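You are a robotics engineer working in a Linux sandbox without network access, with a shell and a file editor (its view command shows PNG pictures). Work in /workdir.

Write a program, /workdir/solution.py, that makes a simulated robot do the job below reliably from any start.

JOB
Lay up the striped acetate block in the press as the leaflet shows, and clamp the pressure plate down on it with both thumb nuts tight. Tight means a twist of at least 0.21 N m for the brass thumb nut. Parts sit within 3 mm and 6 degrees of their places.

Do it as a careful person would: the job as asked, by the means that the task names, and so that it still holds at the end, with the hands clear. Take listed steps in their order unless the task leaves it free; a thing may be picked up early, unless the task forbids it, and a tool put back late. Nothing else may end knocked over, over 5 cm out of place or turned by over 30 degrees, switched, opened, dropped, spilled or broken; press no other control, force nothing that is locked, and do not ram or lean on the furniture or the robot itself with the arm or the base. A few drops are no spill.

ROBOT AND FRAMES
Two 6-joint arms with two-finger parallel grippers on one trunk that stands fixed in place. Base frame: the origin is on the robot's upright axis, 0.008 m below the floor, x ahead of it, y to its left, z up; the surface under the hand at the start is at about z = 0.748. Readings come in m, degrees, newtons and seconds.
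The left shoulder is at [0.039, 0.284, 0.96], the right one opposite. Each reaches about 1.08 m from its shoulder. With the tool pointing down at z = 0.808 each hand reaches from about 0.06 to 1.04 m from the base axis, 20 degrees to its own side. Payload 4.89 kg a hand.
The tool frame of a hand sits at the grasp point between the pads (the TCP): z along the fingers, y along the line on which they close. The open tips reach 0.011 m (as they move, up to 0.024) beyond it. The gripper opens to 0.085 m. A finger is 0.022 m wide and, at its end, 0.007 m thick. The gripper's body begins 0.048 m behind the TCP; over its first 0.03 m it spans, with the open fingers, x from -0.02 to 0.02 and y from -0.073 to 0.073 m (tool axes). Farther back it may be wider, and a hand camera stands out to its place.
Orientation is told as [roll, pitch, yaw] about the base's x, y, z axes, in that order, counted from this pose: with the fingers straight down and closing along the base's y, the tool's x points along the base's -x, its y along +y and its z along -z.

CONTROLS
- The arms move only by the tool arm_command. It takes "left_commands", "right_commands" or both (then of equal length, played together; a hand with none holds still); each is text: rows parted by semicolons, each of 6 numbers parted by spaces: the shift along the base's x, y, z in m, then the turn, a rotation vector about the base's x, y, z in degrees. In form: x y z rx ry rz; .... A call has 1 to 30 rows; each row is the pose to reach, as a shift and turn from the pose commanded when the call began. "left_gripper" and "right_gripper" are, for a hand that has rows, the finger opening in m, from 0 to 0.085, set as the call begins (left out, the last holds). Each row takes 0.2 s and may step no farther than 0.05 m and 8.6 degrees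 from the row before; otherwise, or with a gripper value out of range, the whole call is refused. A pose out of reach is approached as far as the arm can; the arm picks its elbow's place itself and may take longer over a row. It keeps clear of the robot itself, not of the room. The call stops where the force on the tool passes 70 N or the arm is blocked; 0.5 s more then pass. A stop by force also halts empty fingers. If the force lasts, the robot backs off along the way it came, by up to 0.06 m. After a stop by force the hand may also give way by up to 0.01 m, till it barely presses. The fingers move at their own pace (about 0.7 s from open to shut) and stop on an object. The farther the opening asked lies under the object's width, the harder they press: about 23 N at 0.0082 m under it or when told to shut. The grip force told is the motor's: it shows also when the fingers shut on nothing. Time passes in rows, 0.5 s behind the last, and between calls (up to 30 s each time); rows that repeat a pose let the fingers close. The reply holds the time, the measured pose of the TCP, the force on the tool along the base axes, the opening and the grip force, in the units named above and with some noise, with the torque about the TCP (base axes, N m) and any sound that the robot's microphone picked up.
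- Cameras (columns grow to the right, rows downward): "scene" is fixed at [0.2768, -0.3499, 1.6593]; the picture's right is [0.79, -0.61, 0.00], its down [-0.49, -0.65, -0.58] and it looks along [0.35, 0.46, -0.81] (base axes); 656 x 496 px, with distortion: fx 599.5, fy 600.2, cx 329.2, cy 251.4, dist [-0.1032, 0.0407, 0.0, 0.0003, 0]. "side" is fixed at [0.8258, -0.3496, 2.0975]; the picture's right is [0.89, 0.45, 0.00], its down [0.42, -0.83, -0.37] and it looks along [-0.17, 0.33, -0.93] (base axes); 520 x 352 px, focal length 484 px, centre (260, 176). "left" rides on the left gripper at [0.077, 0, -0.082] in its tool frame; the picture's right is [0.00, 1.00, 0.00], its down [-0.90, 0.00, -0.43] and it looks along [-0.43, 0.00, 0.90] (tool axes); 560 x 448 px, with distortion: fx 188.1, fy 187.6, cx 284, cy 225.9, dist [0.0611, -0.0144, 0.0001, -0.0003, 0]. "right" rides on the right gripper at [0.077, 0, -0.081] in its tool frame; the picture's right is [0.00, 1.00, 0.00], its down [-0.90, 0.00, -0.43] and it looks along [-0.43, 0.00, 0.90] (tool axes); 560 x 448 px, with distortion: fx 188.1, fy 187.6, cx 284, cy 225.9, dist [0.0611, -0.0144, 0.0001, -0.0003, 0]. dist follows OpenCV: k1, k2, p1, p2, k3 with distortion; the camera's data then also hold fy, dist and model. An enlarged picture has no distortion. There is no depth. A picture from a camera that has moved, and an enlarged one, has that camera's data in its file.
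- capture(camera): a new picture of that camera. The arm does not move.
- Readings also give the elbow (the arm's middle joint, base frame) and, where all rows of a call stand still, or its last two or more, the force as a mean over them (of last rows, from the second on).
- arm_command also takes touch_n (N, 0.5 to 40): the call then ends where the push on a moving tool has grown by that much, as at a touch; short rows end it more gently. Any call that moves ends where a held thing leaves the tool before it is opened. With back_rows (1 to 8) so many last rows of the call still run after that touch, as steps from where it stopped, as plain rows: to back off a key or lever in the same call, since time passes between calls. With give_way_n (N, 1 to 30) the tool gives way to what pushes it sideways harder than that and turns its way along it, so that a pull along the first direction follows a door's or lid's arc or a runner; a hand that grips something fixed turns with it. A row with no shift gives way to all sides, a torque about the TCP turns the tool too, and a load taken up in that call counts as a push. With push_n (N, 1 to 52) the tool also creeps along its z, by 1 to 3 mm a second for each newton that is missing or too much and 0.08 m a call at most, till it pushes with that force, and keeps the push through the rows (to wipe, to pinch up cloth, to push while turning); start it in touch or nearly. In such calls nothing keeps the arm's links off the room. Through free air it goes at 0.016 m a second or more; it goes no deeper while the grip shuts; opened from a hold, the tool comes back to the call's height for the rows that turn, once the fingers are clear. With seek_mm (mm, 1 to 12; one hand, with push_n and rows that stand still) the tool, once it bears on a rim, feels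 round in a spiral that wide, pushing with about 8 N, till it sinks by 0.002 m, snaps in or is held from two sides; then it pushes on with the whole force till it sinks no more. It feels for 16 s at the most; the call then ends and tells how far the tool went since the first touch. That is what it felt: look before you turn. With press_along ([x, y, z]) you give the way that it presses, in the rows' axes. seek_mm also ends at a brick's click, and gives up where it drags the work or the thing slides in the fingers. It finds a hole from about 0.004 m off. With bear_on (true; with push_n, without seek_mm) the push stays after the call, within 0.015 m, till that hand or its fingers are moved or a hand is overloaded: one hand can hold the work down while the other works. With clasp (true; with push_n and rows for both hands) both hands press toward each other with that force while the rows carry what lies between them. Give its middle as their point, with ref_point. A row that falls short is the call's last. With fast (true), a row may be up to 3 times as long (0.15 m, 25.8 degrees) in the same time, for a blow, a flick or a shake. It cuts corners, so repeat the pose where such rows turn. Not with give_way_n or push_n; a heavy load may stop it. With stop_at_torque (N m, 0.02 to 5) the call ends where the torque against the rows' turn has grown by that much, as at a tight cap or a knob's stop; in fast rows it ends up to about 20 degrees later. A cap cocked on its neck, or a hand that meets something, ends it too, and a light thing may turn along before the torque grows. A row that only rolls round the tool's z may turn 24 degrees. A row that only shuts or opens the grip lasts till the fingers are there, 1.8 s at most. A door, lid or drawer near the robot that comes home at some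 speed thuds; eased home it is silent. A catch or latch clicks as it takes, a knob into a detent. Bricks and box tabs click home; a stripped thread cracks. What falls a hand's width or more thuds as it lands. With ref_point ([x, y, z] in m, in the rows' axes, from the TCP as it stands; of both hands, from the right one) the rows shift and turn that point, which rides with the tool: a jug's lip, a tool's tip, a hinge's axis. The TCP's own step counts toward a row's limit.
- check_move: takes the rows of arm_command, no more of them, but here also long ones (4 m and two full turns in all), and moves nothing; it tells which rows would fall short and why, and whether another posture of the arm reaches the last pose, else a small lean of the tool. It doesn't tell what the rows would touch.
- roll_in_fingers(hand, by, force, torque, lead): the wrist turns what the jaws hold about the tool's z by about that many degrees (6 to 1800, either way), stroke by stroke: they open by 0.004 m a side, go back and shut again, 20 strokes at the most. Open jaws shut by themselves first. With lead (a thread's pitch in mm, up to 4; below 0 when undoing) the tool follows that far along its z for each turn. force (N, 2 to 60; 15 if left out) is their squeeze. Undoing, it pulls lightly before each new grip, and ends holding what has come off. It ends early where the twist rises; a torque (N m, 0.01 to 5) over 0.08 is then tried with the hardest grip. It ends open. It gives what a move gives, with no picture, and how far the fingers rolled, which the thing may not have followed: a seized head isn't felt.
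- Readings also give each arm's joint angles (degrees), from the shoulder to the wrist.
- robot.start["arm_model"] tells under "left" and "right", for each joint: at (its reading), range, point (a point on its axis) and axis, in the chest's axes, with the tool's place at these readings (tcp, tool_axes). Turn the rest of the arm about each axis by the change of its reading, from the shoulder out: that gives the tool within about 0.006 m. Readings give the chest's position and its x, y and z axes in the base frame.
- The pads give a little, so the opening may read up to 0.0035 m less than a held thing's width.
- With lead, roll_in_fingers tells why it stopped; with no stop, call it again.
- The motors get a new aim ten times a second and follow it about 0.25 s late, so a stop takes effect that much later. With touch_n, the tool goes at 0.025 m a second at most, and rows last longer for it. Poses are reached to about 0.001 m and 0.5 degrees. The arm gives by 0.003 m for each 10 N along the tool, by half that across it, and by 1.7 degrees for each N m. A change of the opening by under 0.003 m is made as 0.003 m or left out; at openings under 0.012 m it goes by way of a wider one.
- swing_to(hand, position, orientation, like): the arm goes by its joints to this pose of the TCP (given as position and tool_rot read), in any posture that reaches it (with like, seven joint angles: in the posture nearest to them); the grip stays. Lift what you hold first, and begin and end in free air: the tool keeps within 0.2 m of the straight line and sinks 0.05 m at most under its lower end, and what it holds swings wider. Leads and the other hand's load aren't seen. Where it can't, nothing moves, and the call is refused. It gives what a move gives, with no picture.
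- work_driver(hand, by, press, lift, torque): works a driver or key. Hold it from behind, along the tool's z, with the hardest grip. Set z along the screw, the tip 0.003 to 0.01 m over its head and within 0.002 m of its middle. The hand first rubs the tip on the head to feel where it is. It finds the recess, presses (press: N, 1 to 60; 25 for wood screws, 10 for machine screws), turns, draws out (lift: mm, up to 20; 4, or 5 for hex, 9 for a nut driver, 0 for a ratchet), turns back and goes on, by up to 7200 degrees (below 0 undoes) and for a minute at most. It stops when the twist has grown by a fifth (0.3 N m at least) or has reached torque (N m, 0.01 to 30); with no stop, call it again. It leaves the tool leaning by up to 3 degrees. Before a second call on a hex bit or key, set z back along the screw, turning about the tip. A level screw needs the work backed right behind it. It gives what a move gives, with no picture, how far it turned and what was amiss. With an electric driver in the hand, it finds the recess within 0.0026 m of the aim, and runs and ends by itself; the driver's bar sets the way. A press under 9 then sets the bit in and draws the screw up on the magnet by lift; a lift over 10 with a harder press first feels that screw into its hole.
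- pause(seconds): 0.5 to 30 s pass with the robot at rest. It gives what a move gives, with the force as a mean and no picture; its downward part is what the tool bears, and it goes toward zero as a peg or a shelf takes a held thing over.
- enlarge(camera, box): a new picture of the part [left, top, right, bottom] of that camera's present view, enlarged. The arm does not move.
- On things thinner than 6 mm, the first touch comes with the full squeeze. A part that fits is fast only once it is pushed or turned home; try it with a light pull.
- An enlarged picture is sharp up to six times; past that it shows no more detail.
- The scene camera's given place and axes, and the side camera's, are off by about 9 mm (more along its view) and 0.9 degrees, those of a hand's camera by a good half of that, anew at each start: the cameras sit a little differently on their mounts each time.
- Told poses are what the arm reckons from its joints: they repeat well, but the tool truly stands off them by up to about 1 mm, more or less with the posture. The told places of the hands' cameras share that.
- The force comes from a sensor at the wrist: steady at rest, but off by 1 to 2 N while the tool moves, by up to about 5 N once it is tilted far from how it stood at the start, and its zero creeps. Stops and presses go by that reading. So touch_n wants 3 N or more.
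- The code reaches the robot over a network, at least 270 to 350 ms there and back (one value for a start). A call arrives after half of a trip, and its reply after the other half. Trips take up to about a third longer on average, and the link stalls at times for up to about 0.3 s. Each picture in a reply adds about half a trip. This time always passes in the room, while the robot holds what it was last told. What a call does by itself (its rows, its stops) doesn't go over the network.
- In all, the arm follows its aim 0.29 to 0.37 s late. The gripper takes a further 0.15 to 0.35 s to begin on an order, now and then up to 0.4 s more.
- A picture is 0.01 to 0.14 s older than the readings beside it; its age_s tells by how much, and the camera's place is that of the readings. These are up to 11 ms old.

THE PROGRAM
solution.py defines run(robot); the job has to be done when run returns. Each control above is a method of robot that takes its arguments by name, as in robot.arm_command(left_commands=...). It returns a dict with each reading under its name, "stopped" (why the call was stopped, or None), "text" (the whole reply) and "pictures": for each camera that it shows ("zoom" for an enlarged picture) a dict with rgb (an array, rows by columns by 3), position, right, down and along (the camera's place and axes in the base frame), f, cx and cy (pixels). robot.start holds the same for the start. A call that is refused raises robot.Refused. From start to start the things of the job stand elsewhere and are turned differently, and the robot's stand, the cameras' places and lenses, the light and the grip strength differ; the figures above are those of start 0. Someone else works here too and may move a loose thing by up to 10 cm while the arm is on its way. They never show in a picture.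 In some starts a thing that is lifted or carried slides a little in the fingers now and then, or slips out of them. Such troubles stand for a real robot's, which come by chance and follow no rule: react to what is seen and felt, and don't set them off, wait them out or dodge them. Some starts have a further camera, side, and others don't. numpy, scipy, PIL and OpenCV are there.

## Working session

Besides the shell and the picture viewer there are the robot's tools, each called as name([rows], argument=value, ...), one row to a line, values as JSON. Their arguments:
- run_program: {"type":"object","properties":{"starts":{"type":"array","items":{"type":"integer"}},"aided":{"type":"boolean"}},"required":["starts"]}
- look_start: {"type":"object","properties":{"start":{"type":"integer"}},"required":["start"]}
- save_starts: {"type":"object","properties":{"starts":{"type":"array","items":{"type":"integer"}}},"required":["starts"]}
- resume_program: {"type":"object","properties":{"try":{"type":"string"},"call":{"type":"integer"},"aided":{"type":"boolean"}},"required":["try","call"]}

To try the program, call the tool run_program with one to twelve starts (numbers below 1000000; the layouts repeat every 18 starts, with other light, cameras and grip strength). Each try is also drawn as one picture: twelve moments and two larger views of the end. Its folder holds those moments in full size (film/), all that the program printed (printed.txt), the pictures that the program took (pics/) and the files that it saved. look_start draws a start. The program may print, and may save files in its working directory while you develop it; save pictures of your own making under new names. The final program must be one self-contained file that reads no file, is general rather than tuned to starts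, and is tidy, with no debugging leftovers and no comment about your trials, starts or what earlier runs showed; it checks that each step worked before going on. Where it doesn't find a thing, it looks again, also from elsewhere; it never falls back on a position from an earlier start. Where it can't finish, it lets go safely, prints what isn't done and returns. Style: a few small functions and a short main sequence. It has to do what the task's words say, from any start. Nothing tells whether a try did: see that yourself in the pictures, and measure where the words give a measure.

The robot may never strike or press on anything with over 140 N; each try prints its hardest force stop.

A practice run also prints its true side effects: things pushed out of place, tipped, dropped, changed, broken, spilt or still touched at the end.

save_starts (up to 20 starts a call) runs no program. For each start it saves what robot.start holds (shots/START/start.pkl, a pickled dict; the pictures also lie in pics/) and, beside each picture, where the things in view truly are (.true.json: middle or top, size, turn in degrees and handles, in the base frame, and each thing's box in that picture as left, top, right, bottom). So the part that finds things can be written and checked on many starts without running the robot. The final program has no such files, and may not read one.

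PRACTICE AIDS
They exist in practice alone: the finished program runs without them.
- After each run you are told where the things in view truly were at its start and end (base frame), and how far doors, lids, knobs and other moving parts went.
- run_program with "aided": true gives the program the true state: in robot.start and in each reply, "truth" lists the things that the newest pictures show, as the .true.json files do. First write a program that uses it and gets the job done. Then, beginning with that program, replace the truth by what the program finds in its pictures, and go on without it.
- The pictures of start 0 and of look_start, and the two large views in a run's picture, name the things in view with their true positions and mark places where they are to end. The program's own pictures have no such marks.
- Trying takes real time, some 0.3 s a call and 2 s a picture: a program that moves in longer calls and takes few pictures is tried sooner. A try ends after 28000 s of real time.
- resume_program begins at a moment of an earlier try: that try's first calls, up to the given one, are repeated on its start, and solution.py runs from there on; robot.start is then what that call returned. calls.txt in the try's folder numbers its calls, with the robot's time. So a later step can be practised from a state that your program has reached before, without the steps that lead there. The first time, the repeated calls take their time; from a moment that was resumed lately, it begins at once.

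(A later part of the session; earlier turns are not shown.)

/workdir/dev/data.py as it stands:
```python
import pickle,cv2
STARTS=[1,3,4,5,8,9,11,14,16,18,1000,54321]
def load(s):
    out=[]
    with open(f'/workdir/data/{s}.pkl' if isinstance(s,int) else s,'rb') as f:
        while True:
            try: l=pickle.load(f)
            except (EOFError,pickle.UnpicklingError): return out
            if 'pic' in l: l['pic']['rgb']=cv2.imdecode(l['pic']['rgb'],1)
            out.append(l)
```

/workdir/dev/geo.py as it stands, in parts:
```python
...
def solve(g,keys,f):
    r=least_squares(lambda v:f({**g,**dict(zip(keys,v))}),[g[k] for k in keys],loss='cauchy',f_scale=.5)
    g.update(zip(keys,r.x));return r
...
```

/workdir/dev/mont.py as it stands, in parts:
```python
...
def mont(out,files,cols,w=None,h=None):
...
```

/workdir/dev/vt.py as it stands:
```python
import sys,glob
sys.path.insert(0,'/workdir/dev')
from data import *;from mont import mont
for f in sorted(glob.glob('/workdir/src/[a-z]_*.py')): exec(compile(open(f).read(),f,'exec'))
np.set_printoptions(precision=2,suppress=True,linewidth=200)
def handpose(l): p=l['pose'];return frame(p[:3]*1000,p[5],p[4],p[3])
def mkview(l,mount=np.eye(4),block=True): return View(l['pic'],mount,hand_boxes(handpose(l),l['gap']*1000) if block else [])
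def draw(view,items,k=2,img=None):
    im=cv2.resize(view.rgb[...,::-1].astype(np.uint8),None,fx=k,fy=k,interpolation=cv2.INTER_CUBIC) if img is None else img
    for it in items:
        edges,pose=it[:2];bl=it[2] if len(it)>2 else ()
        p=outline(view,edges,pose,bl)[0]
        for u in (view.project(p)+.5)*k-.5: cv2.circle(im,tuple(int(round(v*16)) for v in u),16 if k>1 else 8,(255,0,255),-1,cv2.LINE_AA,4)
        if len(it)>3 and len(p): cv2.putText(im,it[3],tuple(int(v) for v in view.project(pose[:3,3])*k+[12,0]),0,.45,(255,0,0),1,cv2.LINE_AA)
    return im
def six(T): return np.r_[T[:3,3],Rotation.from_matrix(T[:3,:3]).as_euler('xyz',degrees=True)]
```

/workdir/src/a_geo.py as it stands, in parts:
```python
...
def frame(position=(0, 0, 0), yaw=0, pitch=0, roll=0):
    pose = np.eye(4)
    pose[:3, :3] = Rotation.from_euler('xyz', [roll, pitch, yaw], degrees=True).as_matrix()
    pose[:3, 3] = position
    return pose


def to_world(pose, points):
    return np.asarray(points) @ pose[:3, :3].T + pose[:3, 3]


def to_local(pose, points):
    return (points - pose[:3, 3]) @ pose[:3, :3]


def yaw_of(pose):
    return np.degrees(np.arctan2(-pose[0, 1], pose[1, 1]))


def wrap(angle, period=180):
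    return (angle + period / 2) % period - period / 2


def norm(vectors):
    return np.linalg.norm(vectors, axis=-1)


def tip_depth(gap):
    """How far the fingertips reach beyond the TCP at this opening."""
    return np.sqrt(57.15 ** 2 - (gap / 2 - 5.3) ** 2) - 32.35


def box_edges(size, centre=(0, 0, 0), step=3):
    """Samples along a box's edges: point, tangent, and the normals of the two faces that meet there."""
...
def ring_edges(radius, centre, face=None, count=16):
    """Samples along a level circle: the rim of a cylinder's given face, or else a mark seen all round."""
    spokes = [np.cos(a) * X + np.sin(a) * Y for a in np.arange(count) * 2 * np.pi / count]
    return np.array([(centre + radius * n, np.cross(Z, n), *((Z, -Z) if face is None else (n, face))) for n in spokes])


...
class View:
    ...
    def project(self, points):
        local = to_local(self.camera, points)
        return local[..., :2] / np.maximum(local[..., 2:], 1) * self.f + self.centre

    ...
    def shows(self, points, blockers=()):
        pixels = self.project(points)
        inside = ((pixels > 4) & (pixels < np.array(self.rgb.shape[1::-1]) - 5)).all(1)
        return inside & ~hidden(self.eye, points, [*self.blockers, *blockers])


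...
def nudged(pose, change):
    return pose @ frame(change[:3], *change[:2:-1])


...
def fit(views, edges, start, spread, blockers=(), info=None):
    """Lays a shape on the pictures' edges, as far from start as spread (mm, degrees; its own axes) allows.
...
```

View /workdir/v/a.png

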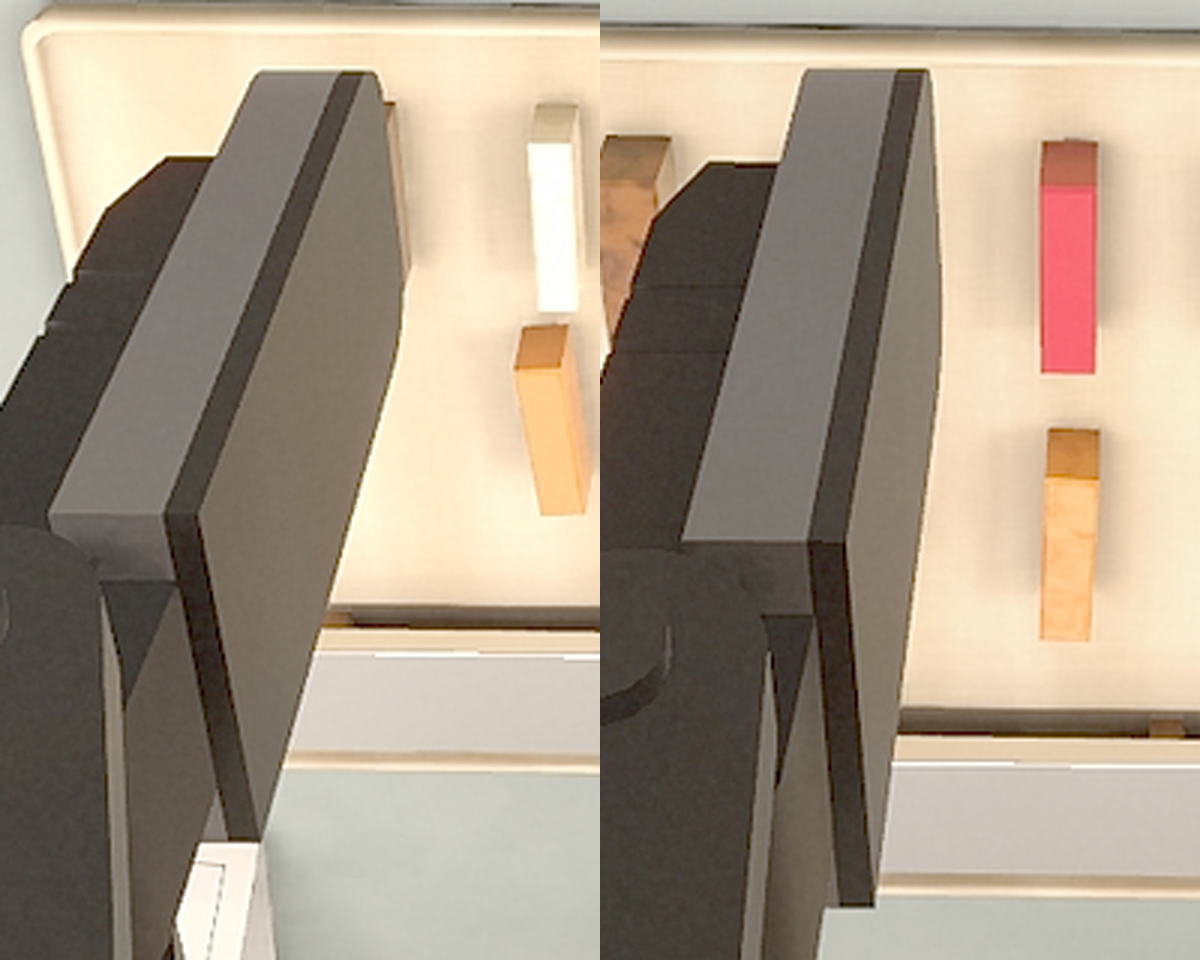

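```bash
cd /workdir && cat > dev/fing.py <<'E'
exec(open('/workdir/dev/vt.py').read())
from scipy.optimize import least_squares
import pickle
def line(a,b,n=8):
    a,b=np.array(a,float),np.array(b,float);o=np.zeros((n,4,3));o[:,0]=np.linspace(a,b,n);o[:,1]=(b-a)/norm(b-a);o[:,2]=Z;o[:,3]=-Z;return o
def fingers(g,P):
    t=-tip_depth(g)+P[7]*(g-50)/35+P[8]*((g-50)/35)**2;o=[]
    for s in(-1,1):
        y=g/2+P[1]
        o+=[line((-10,s*(y+2),t+P[0]),(-10,s*(y+6),t+P[0])),line((-6,s*(y),t+P[2]),(6,s*(y),t+P[2])),line((11,s*y,t+6),(11,s*(y+P[6]),t+34)),line((-11,s*(y+P[3]),t+4),(-11,s*(y+P[3]),t+8)),
            line((-11,s*(y+P[4]),t+6),(-11,s*(y+P[4]+P[6]),t+34)),line((-11,s*(y+3),t+P[5]),(-11,s*(y+6),t+P[5]))]
    return np.concatenate(o)
DD={s:load(s)[:6] for s in STARTS}
P=np.array([1,-.3,0.8,7.4,1.8,37.5,0,0,0]);M={}
for it in range(3):
  obs=[]
  for s in STARTS:
    for k in(0,3):
        D=DD[s][k:k+3]
        if it==0:
            l=D[1];v=mkview(l,block=False);e=fingers(l['gap']*1000,P).reshape(2,6,8,4,3)[:,:4].reshape(-1,4,3)
            T=np.linalg.inv(v.camera)@handpose(l);e=e@T[:3,:3].T;e[:,0]+=T[:3,3]
            pose,q=fit([v],e,v.camera,[4.5,4.5,5.5,.35,.35,.35]);M[s,k]=six(np.linalg.inv(pose)@v.camera)
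        for l in D:
            v=mkview(l,nudged(np.eye(4),M[s,k]),False);H=handpose(l);e=fingers(l['gap']*1000,P)
            p=to_world(H,e[:,0]);u=v.project(p);t=v.project(p+e[:,1]@H[:3,:3].T*.1)-u;t/=norm(t)[:,None];n=t[:,::-1]*[1,-1]
            d=np.arange(-5,5.01,.1);q=u[:,None]+d[:,None]*n[:,None]
            c=np.mean([cv2.remap(v.rgb,(q+j*t[:,None]).astype(np.float32),None,1) for j in(-2,-1,0,1,2)],0);G=norm(gaussian_filter1d(c,8,axis=1,order=1))*10
            G[:,:25]=0;G[:,-25:]=0;j=G.argmax(1);w=(G.max(1)>4)*(j>25)*(j<75)*v.shows(p)
            v0=mkview(l,block=False);obs.append(((s,k),l['gap']*1000,np.linalg.inv(H)@v0.camera,v.f,v.centre,u+d[j][:,None]*n,n,w))
  keys=list(M)
  def resid(o,P,m):
      _,g,C,f,c,u,n,w=o;q=to_local(C@nudged(np.eye(4),m),fingers(g,P)[:,0]);return ((q[:,:2]/q[:,2:]*f+c-u)*n).sum(1)*w
  for _ in range(4):
      N=len(P)+6*len(keys);A=np.zeros((N,N));b=np.zeros(N);RR=[]
      for o in obs:
          i=len(P)+6*keys.index(o[0]);x=np.r_[P,M[o[0]]];F=lambda x:resid(o,x[:-6],x[-6:]);r=F(x);RR.append(r)
          J=np.array([(F(x+d*1e-3)-r)*1e3 for d in np.eye(len(x))]).T;w=1/(1+(r/.5)**2)**2/.8**2;idx=np.r_[:len(P),i:i+6]
          A[np.ix_(idx,idx)]+=J.T*w@J;b[idx]-=J.T*w@r
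      pr=np.r_[np.full(len(P),1e-2),np.tile(np.array([4,4,5,.35,.35,.35])**-2,len(keys))];x=np.r_[P*0,np.concatenate([M[k] for k in keys])]
      d=np.linalg.solve(A+np.diag(pr),b-pr*x);P=P+d[:len(P)]
      for i,k in enumerate(keys): M[k]=M[k]+d[len(P)+6*i:][:6]
  print(P,np.sqrt(np.diag(np.linalg.inv(A+np.diag(pr))))[:len(P)+6],np.mean(list(M.values()),0),np.std(list(M.values()),0))
  RR=np.array(RR).reshape(24,3,2,6,8);print(np.median(abs(RR),axis=(0,2,4)),np.mean(RR!=0,axis=(0,1,2,4)))
for k in keys: print(k,M[k])
print([six(o[2]) for o in obs[:6]])
pickle.dump(M,open('dev/M.pkl','wb'))
E
python dev/fing.py | sed 's/array//g;s/np.float64//g;s/[(),]//g'
```

```text
[ 2.49 -0.02  0.96  6.71  1.6  38.56 -0.04 -0.09  0.08] [0.91 0.01 0.91 0.02 0.01 0.9  0.02 0.02 0.02 0.25 0.43 0.82 0.11 0.11 0.05] [-0.26  0.51  0.96 -0.04 -0.05 -0.03] [3.16 3.19 4.89 0.21 0.18 0.3 ]
[[0.68 0.58 0.09 0.5  0.27 0.  ]
 [0.09 0.13 0.   0.25 0.07 0.  ]
 [0.08 0.23 0.   0.32 0.2  0.  ]] [0.99 0.94 0.43 0.83 0.7  0.34]
[ 2.57  0.02  0.67  6.55  1.55 38.45 -0.01 -0.09  0.11] [0.92 0.01 0.92 0.01 0.01 0.92 0.01 0.01 0.02 0.16 0.42 0.83 0.09 0.07 0.04] [-0.21  0.57  1.13 -0.05 -0.07 -0.03] [3.18 3.2  4.93 0.21 0.25 0.33]
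[[0.59 0.56 0.35 0.52 0.37 0.06]
 [0.09 0.11 0.29 0.18 0.17 0.  ]
 [0.06 0.23 0.18 0.24 0.18 0.  ]] [0.99 0.96 0.96 0.97 0.95 0.46]
[ 2.86  0.02  0.9   6.53  1.54 38.62 -0.01 -0.08  0.12] [0.94 0.01 0.94 0.01 0.01 0.93 0.01 0.01 0.02 0.16 0.42 0.84 0.09 0.07 0.04] [-0.19  0.71  0.91 -0.04 -0.07 -0.03] [3.2  3.22 4.95 0.23 0.26 0.33]
[[0.62 0.53 0.31 0.5  0.34 0.09]
 [0.06 0.11 0.22 0.2  0.17 0.  ]
 [0.07 0.21 0.22 0.18 0.17 0.01]] [0.99 0.96 0.97 0.96 0.96 0.52]
1 0 [-3.29  1.78 -0.7  -0.02  0.05 -0.26]
1 3 [ 1.38  2.3  -4.04  0.26 -0.26 -0.06]
3 0 [ 1.91 -0.94  4.59 -0.28 -0.33 -0.17]
3 3 [ 0.91  5.94 -0.42 -0.14  0.12 -0.19]
4 0 [-10.55   2.47  -1.27  -0.01  -0.5    0.48]
4 3 [-4.26 -4.79  7.08  0.29 -0.1  -0.29]
5 0 [ 2.22 -1.3   5.97 -0.15 -0.08 -0.27]
5 3 [-3.48  4.01 -0.22  0.05 -0.24 -0.38]
8 0 [-0.76 -3.07  3.26 -0.04 -0.01 -0.07]
8 3 [-2.33  3.26 -0.11 -0.18  0.04 -0.16]
9 0 [ 0.84  1.14  3.84  0.15 -0.05 -0.15]
9 3 [ 4.77 -1.88 -5.98 -0.34  0.07  0.58]
11 0 [  1.5   -4.24 -12.06   0.2   -0.45  -0.59]
11 3 [-1.81  3.22 -0.8   0.41 -0.02  0.29]
14 0 [ 0.44  3.27 -4.   -0.27 -0.25  0.01]
14 3 [-0.47 -4.73  6.34 -0.34  0.1   0.18]
16 0 [-0.26  3.94 -6.07  0.22  0.42  0.54]
16 3 [ 0.81 -1.92  6.69  0.05  0.14  0.39]
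18 0 [ 5.14 -2.12  5.91 -0.03 -0.3   0.  ]
18 3 [-0.58  4.5   7.58 -0.05 -0.5  -0.49]
1000 0 [-0.31  4.38 -3.08 -0.54  0.47  0.39]
1000 3 [ 3.55 -0.26  3.71 -0.22 -0.06 -0.31]
54321 0 [ 1.89  4.1   1.02  0.19  0.28 -0.39]
54321 3 [-1.82 -1.97  4.54 -0.27 -0.31  0.15]
[[-76.81  -0.93  82.16 154.63  -0.25  89.99] [-77.2   -0.5   81.9  154.45   0.01  89.99] [-77.2   -0.5   81.9  154.45   0.01  89.99] [-77.02   0.14  81.77 154.68   0.07  90.02] [-77.6    0.    81.4  154.51  -0.02  90.03] [-77.6    0.    81.4  154.51  -0.02  90.03]]
```

```bash
cd /workdir && cat > /tmp/b.py <<'E'
exec(open('/workdir/dev/vt.py').read())
D=load(3)
C={D[k]['hand']:np.linalg.inv(handpose(D[k]))@mkview(D[k]).camera for k in(1,4)}
for i,l in enumerate(D):
    if i<13 or i>24: print(i,l['tag'][:10],six(handpose(l)),six(mkview(l).camera@np.linalg.inv(C[l['hand']])),l['pic'].get('age_s'))
print({k:v for k,v in D[0]['pic'].items() if k!='rgb'})
E
python /tmp/b.py; ls runs | tail -20; head -12 runs/011_start3/calls.txt | cut -c1-250
```

```text
0 fing [ 379.4  449.6 1050.1   -0.2   -0.2   -0.1] [ 380.22  449.96 1049.82   -0.03   -0.01   -0.1 ] 0.032
1 fing [ 380.4  450.  1049.9    0.     0.    -0.1] [ 380.4  450.  1049.9    0.     0.    -0.1] 0.045
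2 fing [ 380.4  450.  1049.9    0.     0.    -0.1] [ 380.4  450.  1049.9    0.     0.    -0.1] 0.054
3 fing [ 380.1 -290.1 1049.6    0.1   -0.3    0. ] [ 380.16 -290.1  1049.74    0.01   -0.14   -0.01] 0.05
4 fing [ 380.3 -290.  1049.8    0.    -0.1    0. ] [ 380.3 -290.  1049.8   -0.    -0.1   -0. ] 0.029
5 fing [ 380.3 -290.  1049.8    0.    -0.1    0. ] [ 380.3  -290.   1049.79    0.     -0.1    -0.  ] 0.035
6 over [ 698.7 -250.  1060.     0.     8.2    0. ] [ 698.7  -250.34 1059.92    0.04    8.18    0.  ] 0.032
7 tile [ 698.7 -250.  1060.     0.     8.2    0. ] [ 698.68 -250.34 1059.92    0.04    8.19    0.  ] 0.025
8 tile [ 698.7 -250.  1060.     0.     8.2    0. ] [ 698.78 -250.34 1059.81    0.04    8.19    0.01] 0.055
9 tile [ 698.7 -250.  1060.     0.     8.2    0. ] [ 698.78 -250.34 1059.81    0.04    8.19    0.01] 0.048
10 tile [ 698.7 -250.  1060.     0.     8.2    0. ] [ 698.68 -250.34 1059.81    0.04    8.19    0.01] 0.031
11 over [ 700.1    0.4 1060.2    0.     7.8    0. ] [ 700.18   -0.18 1060.21    0.08    7.75   -0.  ] 0.033
12 tile [ 700.1    0.4 1060.2    0.     7.8    0. ] [ 700.18   -0.36 1060.21    0.1     7.75    0.  ] 0.05
25 tile [ 699.8  150.3 1061.1    0.1    7.9    0.4] [ 699.61  150.57 1060.91    0.11    7.91    0.43] 0.024
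26 press [664.6 115.8 875.4   0.1   0.2   0. ] [664.21 116.05 875.82   0.1    0.13   0.06] 0.05
27 press [665.6 155.7 855.9  -0.2  20.2  90. ] [665.69 155.53 855.81  -0.21  20.2   89.99] 0.037
28 press [664.9 146.  855.8  -0.1 -15.1 -89.7] [664.8  146.18 855.57  -0.14 -15.07 -89.6 ] 0.034
29 pre black  [ 640.  -141.   829.7    0.1    0.   -19.3] [ 639.8  -141.07  829.56    0.11   -0.05  -19.32] 0.026
30 held black [689.7 101.6 811.6   0.2   0.  -40.2] [689.35 101.4  810.69   0.21   0.   -40.21] 0.039
31 pre cream  [596.1 383.9 829.7  -0.4   0.   89.3] [596.   383.93 829.33  -0.46  -0.03  89.28] 0.022
32 held cream [678.9 111.1 811.1   0.   -0.3 -40.1] [678.91 111.54 810.96  -0.03  -0.34 -40.1 ] 0.044
33 pre brown  [596.1 339.9 828.7   0.    0.1  89. ] [596.43 339.76 828.46   0.01   0.1   88.97] 0.051
34 held brown [670.2 118.3 810.7  -0.1  -0.2 -39.8] [670.02 118.61 810.53  -0.16  -0.18 -39.74] 0.046
35 pre orange [676.3 428.8 829.    0.1  -0.2  87.3] [676.56 428.86 828.89   0.09  -0.22  87.24] 0.039
36 held orang [658.1 127.6 810.5   0.1   0.2 -40.2] [657.94 127.69 810.48   0.06   0.16 -40.21] 0.022
37 pre teal a [597.2 475.7 829.2   0.   -0.1  89.3] [597.41 475.37 829.26  -0.06  -0.12  89.29] 0.051
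38 held teal  [648.7 136.8 811.7   0.2   0.  -40. ] [648.86 136.93 811.51   0.22  -0.01 -39.99] 0.037
39 lost [648.4 137.  905.9  -0.1   0.  -39.9] [648.39 137.1  905.81  -0.12  -0.01 -39.94] 0.036
40 pre red ac [568.9 -47.9 828.8  -0.3   0.  -71.3] [568.85 -47.53 829.    -0.27   0.   -71.23] 0.038
41 held red a [638.6 144.1 812.3   0.4  -0.1 -40.1] [638.75 144.52 811.74   0.22  -0.03 -40.16] 0.028
42 pre yellow [682.8 286.4 829.2   0.1  -0.2  51.9] [682.47 285.96 828.85   0.05  -0.18  51.87] 0.045
43 held yello [629.4 153.1 810.7  -0.2  -0.1 -39.8] [629.33 153.14 810.79  -0.21  -0.07 -39.76] 0.024
44 pre pressu [760.9 387.7 829.6   0.2   0.3  89.1] [760.93 387.6  829.22   0.14   0.35  89.06] 0.027
45 held press [685.5 106.3 828.1   0.1  -0.2 -39.8] [685.03 106.16 827.58   0.08  -0.13 -39.8 ] 0.052
46 pre brass  [ 753.2 -118.2  826.6    0.1    0.1   86.1] [ 753.12 -118.35  826.71    0.08    0.14   86.13] 0.039
47 held brass [608.3 169.9 839.   -0.2  -0.1 -39.8] [608.36 170.23 839.4    0.03  -0.16 -39.76] 0.021
{'position': array([0.3 , 0.45, 1.13]), 'right': array([ 0.,  1., -0.]), 'down': array([ 0.9 , -0.  ,  0.43]), 'along': array([ 0.43, -0.  , -0.9 ]), 'f': 400.8, 'cx': 277.8, 'cy': 56.0, 'age_s': 0.032}
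002_start0
004_start0
005_start0
006_start0
007_start0
008_start0
009_start0
010_start0
011_start1
011_start1000
011_start11
011_start14
011_start16
011_start18
011_start3
011_start4
011_start5
011_start54321
011_start8
011_start9
1 2.6 s arm_command
2 3.0 s enlarge
3 4.8 s arm_command
4 5.2 s enlarge
5 7.1 s arm_command
6 7.4 s enlarge
7 9.2 s arm_command
8 11.4 s arm_command
9 13.3 s arm_command
10 13.6 s enlarge
11 15.6 s arm_command
12 15.9 s enlarge
```

```bash
cd /workdir && cat >> dev/vt.py <<'E'
def load1(s):
    D=load(s);C={D[k]['hand']:np.linalg.inv(handpose(D[k]))@mkview(D[k]).camera for k in(1,4)}
    for l in D: l['pose']=six(mkview(l).camera@np.linalg.inv(C[l['hand']]))/[1e3,1e3,1e3,1,1,1]
    return D
E
sed -i 's/load(s)\[:6\]/load1(s)[:6]/; s/^P=np.array(.*M={}/P=np.array([1.8,0,0,6.6,1.55,37.7,0,0,0]);M={}/' dev/fing.py;  python dev/fing.py | sed 's/array//g;s/np.float64//g;s/[(),]//g' | head -36
```

```text
[ 2.96 -0.01  0.97  6.52  1.53 38.53 -0.01 -0.17 -0.  ] [0.92 0.01 0.92 0.01 0.01 0.92 0.01 0.01 0.01 0.15 0.41 0.83 0.08 0.07 0.03] [-0.29  1.02  1.18  0.06 -0.05 -0.04] [3.13 3.2  4.99 0.22 0.29 0.32]
[[0.15 0.24 0.34 0.26 0.22 0.  ]
 [0.06 0.13 0.17 0.08 0.09 0.02]
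 [0.06 0.17 0.18 0.16 0.15 0.04]] [0.99 0.96 0.97 0.96 0.97 0.55]
[ 3.4  -0.01  1.41  6.5   1.52 38.88  0.   -0.19 -0.03] [0.96 0.01 0.96 0.01 0.01 0.96 0.01 0.01 0.01 0.15 0.43 0.87 0.08 0.07 0.03] [-0.29  1.15  0.83  0.03 -0.05 -0.04] [3.12 3.22 4.99 0.27 0.29 0.32]
[[0.12 0.25 0.31 0.35 0.23 0.09]
 [0.07 0.16 0.18 0.14 0.1  0.07]
 [0.05 0.19 0.19 0.17 0.17 0.07]] [0.99 0.96 0.97 0.96 0.97 0.76]
[ 3.39 -0.01  1.38  6.5   1.52 38.82  0.01 -0.2  -0.03] [0.96 0.01 0.96 0.01 0.01 0.96 0.01 0.01 0.01 0.15 0.43 0.87 0.08 0.07 0.03] [-0.29  1.13  0.85  0.02 -0.04 -0.03] [3.12 3.24 4.97 0.28 0.3  0.32]
[[0.1  0.22 0.3  0.41 0.21 0.09]
 [0.09 0.19 0.19 0.11 0.1  0.1 ]
 [0.06 0.19 0.2  0.18 0.13 0.1 ]] [0.99 0.96 0.97 0.89 0.97 0.89]
1 0 [-3.3   1.52 -0.64 -0.27  0.08 -0.21]
1 3 [ 1.42  2.84 -4.19  0.38 -0.29 -0.07]
3 0 [ 1.85 -0.47  4.38 -0.18 -0.3  -0.17]
3 3 [ 0.31  5.95  2.58 -0.39  0.1  -0.08]
4 0 [-10.48   2.25  -1.21  -0.24  -0.51   0.49]
4 3 [-4.21 -5.11  7.16 -0.03 -0.13 -0.29]
5 0 [ 2.22 -1.45  6.17 -0.37 -0.1  -0.32]
5 3 [-3.57  5.06 -0.86  0.44 -0.2  -0.38]
8 0 [-0.78 -2.76  2.92 -0.01 -0.   -0.06]
8 3 [-2.34  3.86 -0.44 -0.02  0.05 -0.14]
9 0 [ 0.85  0.76  3.87 -0.16 -0.05 -0.16]
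9 3 [ 4.44 -0.71 -6.59  0.09  0.19  0.55]
11 0 [  1.47  -4.56 -12.02  -0.06  -0.44  -0.57]
11 3 [-1.78  3.37 -0.93  0.36 -0.02  0.32]
14 0 [ 0.41  4.29 -4.31  0.08 -0.23 -0.01]
14 3 [-0.72 -3.35  5.48  0.25  0.21  0.18]
16 0 [-0.29  5.08 -6.49  0.63  0.42  0.52]
16 3 [ 0.77 -1.47  6.24  0.16  0.16  0.33]
18 0 [ 5.1  -1.07  5.54  0.36 -0.29  0.  ]
18 3 [-0.59  5.04  7.7   0.06 -0.55 -0.53]
1000 0 [-0.74  4.71 -3.14 -0.52  0.64  0.36]
1000 3 [ 2.74  0.46  3.9  -0.07  0.34 -0.33]
54321 0 [ 1.96  3.77  1.   -0.11  0.25 -0.38]
54321 3 [-1.77 -0.88  4.2   0.14 -0.34  0.11]
```

```bash
cd /workdir && sed -i 's/(gap \/ 2 - 5.3) \*\* 2) - 32.35/(gap \/ 2 - 5.7) ** 2) - 32.6/' src/a_geo.py && cat > src/b_shapes.py <<'E'


def pad_edges(gap):
    """The lines that the hand's camera sees on the two finger pads."""
    lines = np.array([[(-10, 2, 2), (-10, 5, 2)], [(-6, 0, 0), (6, 0, 0)], [(11, 0, 6), (11, 0, 34)],
                      [(-11, 6.5, 5), (-11, 6.5, 34)], [(-11, 1.5, 6), (-11, 1.5, 34)], [(-11, 2.5, 37.5), (-11, 5.5, 37.5)]])
    return np.array([((point + (0, gap / 2, -tip_depth(gap))) * (1, side, 1), (b - a) / norm(b - a), Z, -Z)
                     for side in (-1, 1) for a, b in lines for point in np.linspace(a, b, 10)])


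def press_edges():
    pocket = box_edges((164, 51, 6.7), (0, 0, 3.35))
    pocket[:, 2:, :2] *= -1
    return np.concatenate([box_edges((226, 80, 14), (0, 0, -7)), box_edges((176, 63, 6.7), (0, 0, 3.35)), pocket,
                           *(ring_edges(3, (x, 0, 40), count=8) for x in (-100, 100))])


def plate_edges():
    return np.concatenate([box_edges((224, 40, 8)), *(ring_edges(5, (x, 0, 4)) for x in (-100, 100))])


def nut_edges():
    return np.concatenate([ring_edges(15, (0, 0, 7.5), Z, 32), ring_edges(15, (0, 0, -3.5), -Z, 32), ring_edges(4.5, (0, 0, 7.5))])
E
cat >> dev/vt.py <<'E'
def calib(l):
    v=mkview(l,block=False);e=pad_edges(l['gap']*1000)
    T=np.linalg.inv(v.camera)@handpose(l);e=e@T[:3,:3].T;e[:,0]+=T[:3,3]
    pose,q=fit([v],e,v.camera,[5,5,6,.35,.35,.35]);return np.linalg.inv(pose)@v.camera,q
def tpose(t): return frame(np.array(t['centre'])*1000,t['yaw'])
def rel(a,b):
    r=six(np.linalg.inv(a)@b);r[5]=wrap(r[5]);return r
E
cat > /tmp/a.py <<'E'
exec(open('/workdir/dev/vt.py').read())
M=pickle.load(open('dev/M.pkl','rb'));ims=[];E={}
for s in STARTS:
    D=load1(s);T=pickle.load(open(f'data/{s}.truth','rb'));t=[t for t in T if t['name']=='acetate press'][0];P=tpose(t)@frame((0,0,-13))
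    ms=[calib(D[k]) for k in range(3)];print(s,[round(float(m[1]),2) for m in ms],[round(float(calib(D[k])[1]),2) for k in range(3,6)])
    for j,m in enumerate([m[0] for m in ms]+[nudged(np.eye(4),M[s,0])]):
        o=[]
        for i in (26,27,28):
            v=mkview(D[i],m);p,q=fit([v],press_edges(),P,[3,3,3,0,0,1.5]);o.append(np.r_[p[:3,3]-P[:3,3],rel(P,p)[5],q])
            if j==1 and s in(3,9): ims.append(draw(v,[(press_edges(),p)],1))
        E.setdefault(j,[]).append(o)
        if j==1: print('  ',*o)
for j in E:
    e=np.array(E[j]);print(j,'mean',e.mean((0,1)),'between views',np.median(e.std(1),0),e.std(1).max(0),'mean per view',*(e-e.mean(1,keepdims=True)).mean(0))
mont('v/a.png',ims,3)
E
python /tmp/a.py
```

```text
1 [1.0, 1.0, 1.0] [1.0, 1.0, 1.0]
   [-0.03  0.27 -0.55 -0.51  0.89] [-0.11 -0.    0.06 -0.58  0.93] [ 0.29  0.37 -0.15 -0.68  0.86]
3 [0.98, 0.99, 0.99] [0.99, 0.96, 1.0]
   [-0.94 -0.27 -0.94 -0.13  0.87] [-0.67 -0.76 -0.81 -0.06  0.78] [-0.59 -0.61 -1.5   0.02  0.71]
4 [0.98, 1.0, 0.52] [0.99, 0.98, 0.28]
   [-0.35 -0.53 -0.82 -0.12  0.92] [ 0.09 -1.01 -0.5  -0.1   0.89] [-0.27 -0.06 -0.6  -0.01  0.71]
5 [0.98, 1.0, 1.0] [1.0, 1.0, 1.0]
   [-0.66  0.06  0.23 -0.02  0.92] [-0.11 -0.76  0.48  0.02  0.82] [-0.11  0.15 -0.38  0.03  0.86]
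8 [0.98, 1.0, 0.98] [1.0, 0.99, 0.99]
   [-0.55 -0.94  1.49 -0.2   0.89] [ 0.21 -1.25  1.64 -0.16  0.87] [ 0.02 -0.14  1.49 -0.23  0.7 ]
9 [0.99, 1.0, 1.0] [1.0, 1.0, 0.87]
   [ 0.76  0.65 -0.4   0.51  0.92] [ 0.86  0.2  -0.11  0.47  0.93] [ 1.08  1.23 -0.26  0.44  0.85]
11 [0.98, 0.97, 0.98] [1.0, 1.0, 1.0]
   [ 0.12  0.22 -0.25  0.27  0.88] [-0.02 -0.18 -0.07  0.16  0.91] [ 0.36 -0.26 -0.62  0.05  0.82]
14 [0.95, 1.0, 0.99] [0.97, 0.97, 1.0]
   [ 0.19  0.29 -1.11  0.38  0.91] [-0.26 -0.81 -0.52  0.42  0.88] [ 0.81 -0.2  -0.62  0.45  0.72]
16 [0.99, 0.97, 1.0] [0.98, 0.95, 1.0]
   [-0.31  0.34 -1.11  0.36  0.93] [-0.44  0.67 -1.07  0.43  0.9 ] [-1.15  0.27 -1.01  0.5   0.82]
18 [0.98, 0.93, 0.57] [0.99, 1.0, 1.0]
   [ 0.12 -0.22  0.09 -0.16  0.89] [-0.01 -0.36  0.14 -0.13  0.72] [ 0.04  0.13  0.44 -0.11  0.83]
1000 [1.0, 1.0, 0.99] [0.99, 1.0, 1.0]
   [ 0.75  0.03 -0.1   0.27  0.91] [ 1.35  1.06 -0.12  0.29  0.79] [-0.29  0.89 -0.48  0.17  0.83]
54321 [1.0, 1.0, 1.0] [0.98, 1.0, 1.0]
   [ 0.01  0.01 -0.27 -0.06  0.79] [ 0.61  0.06  0.06 -0.13  0.87] [ 0.09  0.24 -0.4  -0.21  0.75]
0 mean [ 0.03 -0.07 -0.42  0.07  0.85] between views [0.25 0.36 0.26 0.07 0.06] [0.8  0.53 0.62 0.09 0.1 ] mean per view [-0.1   0.05 -0.15  0.01  0.05] [ 0.12 -0.23  0.25  0.01  0.01] [-0.02  0.18 -0.09 -0.01 -0.06]
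1 mean [ 0.02 -0.03 -0.24  0.05  0.85] between views [0.23 0.3  0.18 0.05 0.05] [0.68 0.47 0.36 0.09 0.09] mean per view [-0.1   0.03 -0.07  0.    0.05] [ 0.1  -0.23  0.17  0.01  0.01] [-0.    0.2  -0.1  -0.01 -0.06]
2 mean [-0.17 -0.19 -0.68  0.03  0.84] between views [0.28 0.38 0.24 0.07 0.06] [2.32 2.84 4.86 0.09 0.15] mean per view [0.19 0.21 0.45 0.   0.06] [-0.05  0.01 -0.1   0.01  0.01] [-0.14 -0.21 -0.35 -0.01 -0.07]
3 mean [0.07 0.22 1.01 0.04 0.84] between views [0.2  0.26 0.11 0.04 0.05] [0.6  0.62 0.29 0.06 0.1 ] mean per view [ 0.01 -0.25  0.04 -0.    0.05] [0.07 0.09 0.02 0.01 0.01] [-0.08  0.15 -0.06 -0.   -0.06]
```

View /workdir/v/a.png

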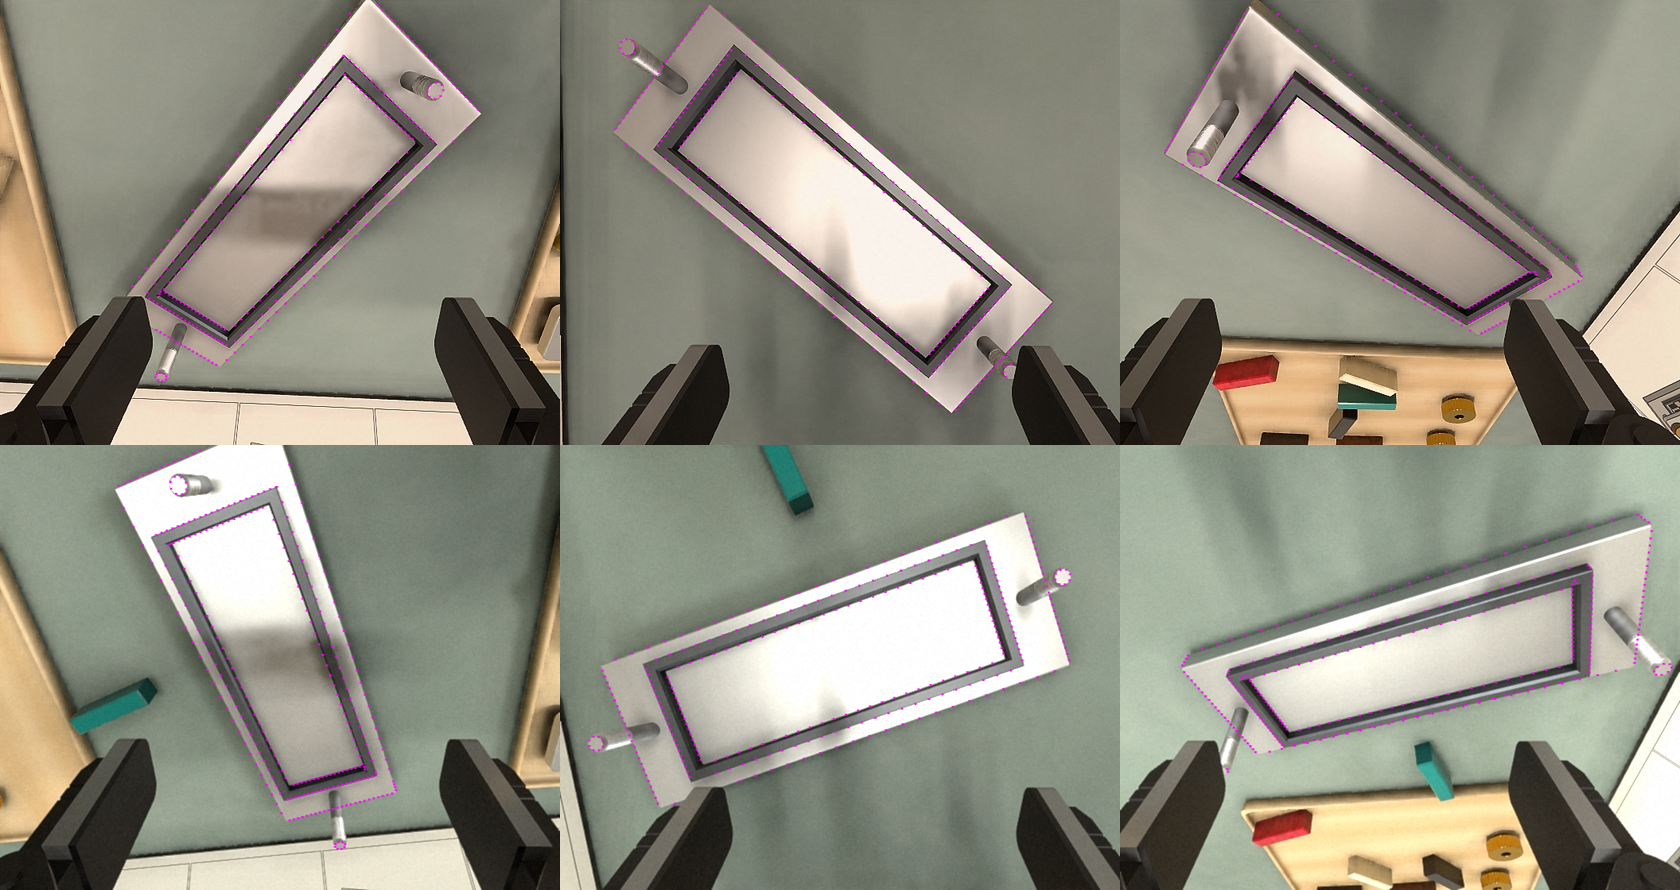

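```bash
cd /workdir && cat > /tmp/a.py <<'E'
exec(open('/workdir/dev/vt.py').read())
ims=[];E={};rng=np.random.default_rng(1)
for s in STARTS:
    D=load1(s);m=calib(D[1])[0]
    for l in D[29:]:
        if l['tag']=='lost':continue
        kind,name=l['tag'].split(' ',1);H=handpose(l)
        T=[t for t in l['truth'] if t['name']==name]
        if not T: continue
        t=min(T,key=lambda t:norm(tpose(t)[:3,3]-H[:3,3]));P=tpose(t)
        if norm((P-H)[:2,3])>15: continue
        if abs(wrap(t['yaw']-yaw_of(H),360))>90: P=P@frame(yaw=180)
        e=box_edges(np.array(t['size'][:2]+[.018])*1000,step=1.5) if 'bar' in name else plate_edges() if 'plate' in name else nut_edges()
        v=mkview(l,m);sp=np.array([2,2,2.5,0,0,1.5] if kind=='pre' else [2,.2,3,0,1,.2])
        if 'plate' in name: sp[5]/=2
        if kind=='held': v.blockers=[]
        p,q=fit([v],e,nudged(P,rng.normal(size=6)*sp*.7),sp)
        key=(kind,name.split()[-1]);r=np.r_[rel(P,p),q];E.setdefault(key,[]).append(r)
        bad=norm(r[:2])>1.5 or abs(r[2])>2 or q<.6
        if bad: print(s,l['tag'],r,t['tilt'])
        if (bad and kind=='pre') or ('bar' not in name and len(E[key])<3):
            ims.append(draw(v,[(e,p,(),f'{s}')],1))
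for k in E: e=np.array(E[k]);print(k,len(e),np.median(e,0),e.std(0),e[:,-1].min())
mont('v/a.png',ims[:12],3)
E
python /tmp/a.py
```

```text
1 pre pressure plate [ 3.85 -0.09 -4.15 -0.   -0.    0.18  0.88] 0
3 held black acetate bar [ 1.06 -0.01 -1.77 -0.    0.41 -0.16  0.52] 1
3 pre cream acetate bar [-0.14  0.55 -2.13 -0.   -0.    0.32  0.86] 0
3 held orange acetate bar [ 1.05 -0.76 -2.   -0.    1.66 -0.3   0.76] 0
3 pre pressure plate [ 3.77  0.06 -4.52  0.   -0.    0.32  0.87] 0
3 held brass thumb nut [-0.52 -0.1   0.01 -0.    0.13  0.18  0.58] 0
4 held cream acetate bar [ 0.77 -0.08 -2.22  0.    0.16  0.07  0.71] 0
4 held brown acetate bar [-2.87  0.04  2.43  0.   -0.05 -0.06  0.69] 1
5 held cream acetate bar [ 1.51 -0.07 -0.63  0.   -0.33 -0.2   0.69] 0
5 held orange acetate bar [ 1.61  0.29 -0.76  0.    0.45 -0.07  0.75] 1
5 held red acetate bar [ 2.01 -0.19 -1.34 -0.    0.83  0.26  0.78] 0
5 pre pressure plate [ 2.67  0.38 -2.25 -0.   -0.    0.05  0.87] 0
5 held pressure plate [-0.35 -0.08 -1.69 -0.    0.62 -0.04  0.52] 0
8 pre brown acetate bar [-1.28 -0.9   1.89 -0.   -0.    0.38  0.93] 0
8 pre pressure plate [ 6.09  0.57 -3.06 -0.   -0.    0.13  0.85] 0
9 held cream acetate bar [ 1.97 -0.05 -1.97  0.    0.86 -0.07  0.64] 1
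9 pre brown acetate bar [-2.02  0.17 -0.34 -0.   -0.    0.08  1.  ] 0
9 held brown acetate bar [ 0.18  0.24  0.21  0.   -0.02  0.3   0.49] 1
9 held teal acetate bar [-2.98 -0.11  3.2   0.    1.79  0.04  0.71] 0
9 pre red acetate bar [-1.52  1.02 -0.04 -0.   -0.   -0.16  0.99] 0
9 pre pressure plate [ 2.53  0.15 -3.73  0.   -0.    0.27  0.89] 0
11 held black acetate bar [ 1.48  0.36 -1.93  0.   -0.62 -0.08  0.89] 0
11 held red acetate bar [ 1.89 -0.24 -2.59  0.    1.55  0.28  0.78] 0
11 held pressure plate [-0.3   0.05 -2.18  0.   -1.23 -0.19  0.82] 0
14 held cream acetate bar [ 1.56  0.26 -2.14  0.    0.56 -0.04  0.75] 0
14 held brown acetate bar [ 1.51 -0.01 -1.76  0.    0.2  -0.19  0.86] 0
14 held yellow acetate bar [ 1.28  0.08 -2.36  0.    1.22 -0.18  0.64] 1
14 pre pressure plate [-0.23  0.28 -5.35 -0.   -0.   -0.4   0.85] 0
16 held black acetate bar [ 1.1   0.34 -2.42  0.   -0.18  0.11  0.79] 1
16 held cream acetate bar [ 0.92  0.17 -2.05 -0.    0.42 -0.47  0.74] 0
16 held brown acetate bar [ 0.18  0.35 -2.48  0.   -1.06 -0.13  0.7 ] 0
16 held orange acetate bar [ 1.1   0.22 -2.4   0.    0.7   0.09  0.78] 0
16 held yellow acetate bar [ 0.89  0.28 -2.58 -0.   -0.5   0.04  0.71] 0
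16 pre pressure plate [-0.87 -0.62 -5.59  0.   -0.    0.05  0.93] 0
16 held pressure plate [ 1.49 -0.12  1.88  0.    0.68 -0.06  0.55] 0
16 pre brass thumb nut [ 0.11 -0.67 -2.2  -0.   -0.    1.74  0.92] 0
18 held orange acetate bar [ 1.87  0.13 -1.81  0.    0.41 -0.01  0.75] 1
18 held red acetate bar [ 1.58 -0.07 -1.04 -0.   -0.03  0.06  0.8 ] 0
18 held pressure plate [-0.47  0.25 -3.06 -0.   -0.64  0.02  0.7 ] 0
1000 pre teal acetate bar [ 0.26 -1.49  0.79 -0.   -0.    0.18  0.85] 0
1000 held red acetate bar [ 1.56 -0.3  -0.85 -0.    0.73 -0.22  0.74] 0
1000 held yellow acetate bar [ 2.2  -0.12 -0.25 -0.    0.05 -0.14  0.72] 0
1000 pre pressure plate [ 0.38 -0.48 -4.75  0.   -0.    0.4   0.88] 0
54321 held cream acetate bar [ 1.51  0.06 -2.28  0.   -0.37  0.01  0.75] 0
54321 held orange acetate bar [ 1.76 -0.13 -2.48  0.    1.05  0.17  0.78] 0
54321 held pressure plate [-0.16 -0.12 -2.05 -0.   -0.57 -0.15  0.78] 0
('pre', 'bar') 73 [-0.36  0.08  0.29 -0.   -0.    0.07  0.93] [0.57 0.57 0.65 0.   0.   0.34 0.09] 0.6428571428571429
('held', 'bar') 70 [ 1.08 -0.02 -1.33  0.    0.01 -0.05  0.77] [0.84 0.27 1.12 0.   0.72 0.16 0.07] 0.4888888888888889
('pre', 'plate') 11 [ 0.38  0.15 -3.73  0.   -0.    0.18  0.87] [2.27 0.37 1.78 0.   0.   0.23 0.06] 0.7452830188679245
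('held', 'plate') 10 [ 0.15 -0.02 -0.69 -0.   -0.61 -0.05  0.68] [0.74 0.17 1.39 0.   0.78 0.08 0.1 ] 0.5211267605633803
('pre', 'nut') 3 [ 0.11  0.62 -1.63 -0.   -0.    0.18  0.92] [0.44 0.74 0.54 0.   0.   0.77 0.06] 0.8541666666666666
('held', 'nut') 3 [ 0.24 -0.07 -0.82 -0.   -0.89 -0.03  0.85] [0.66 0.11 0.44 0.   0.58 0.16 0.14] 0.5833333333333334
```

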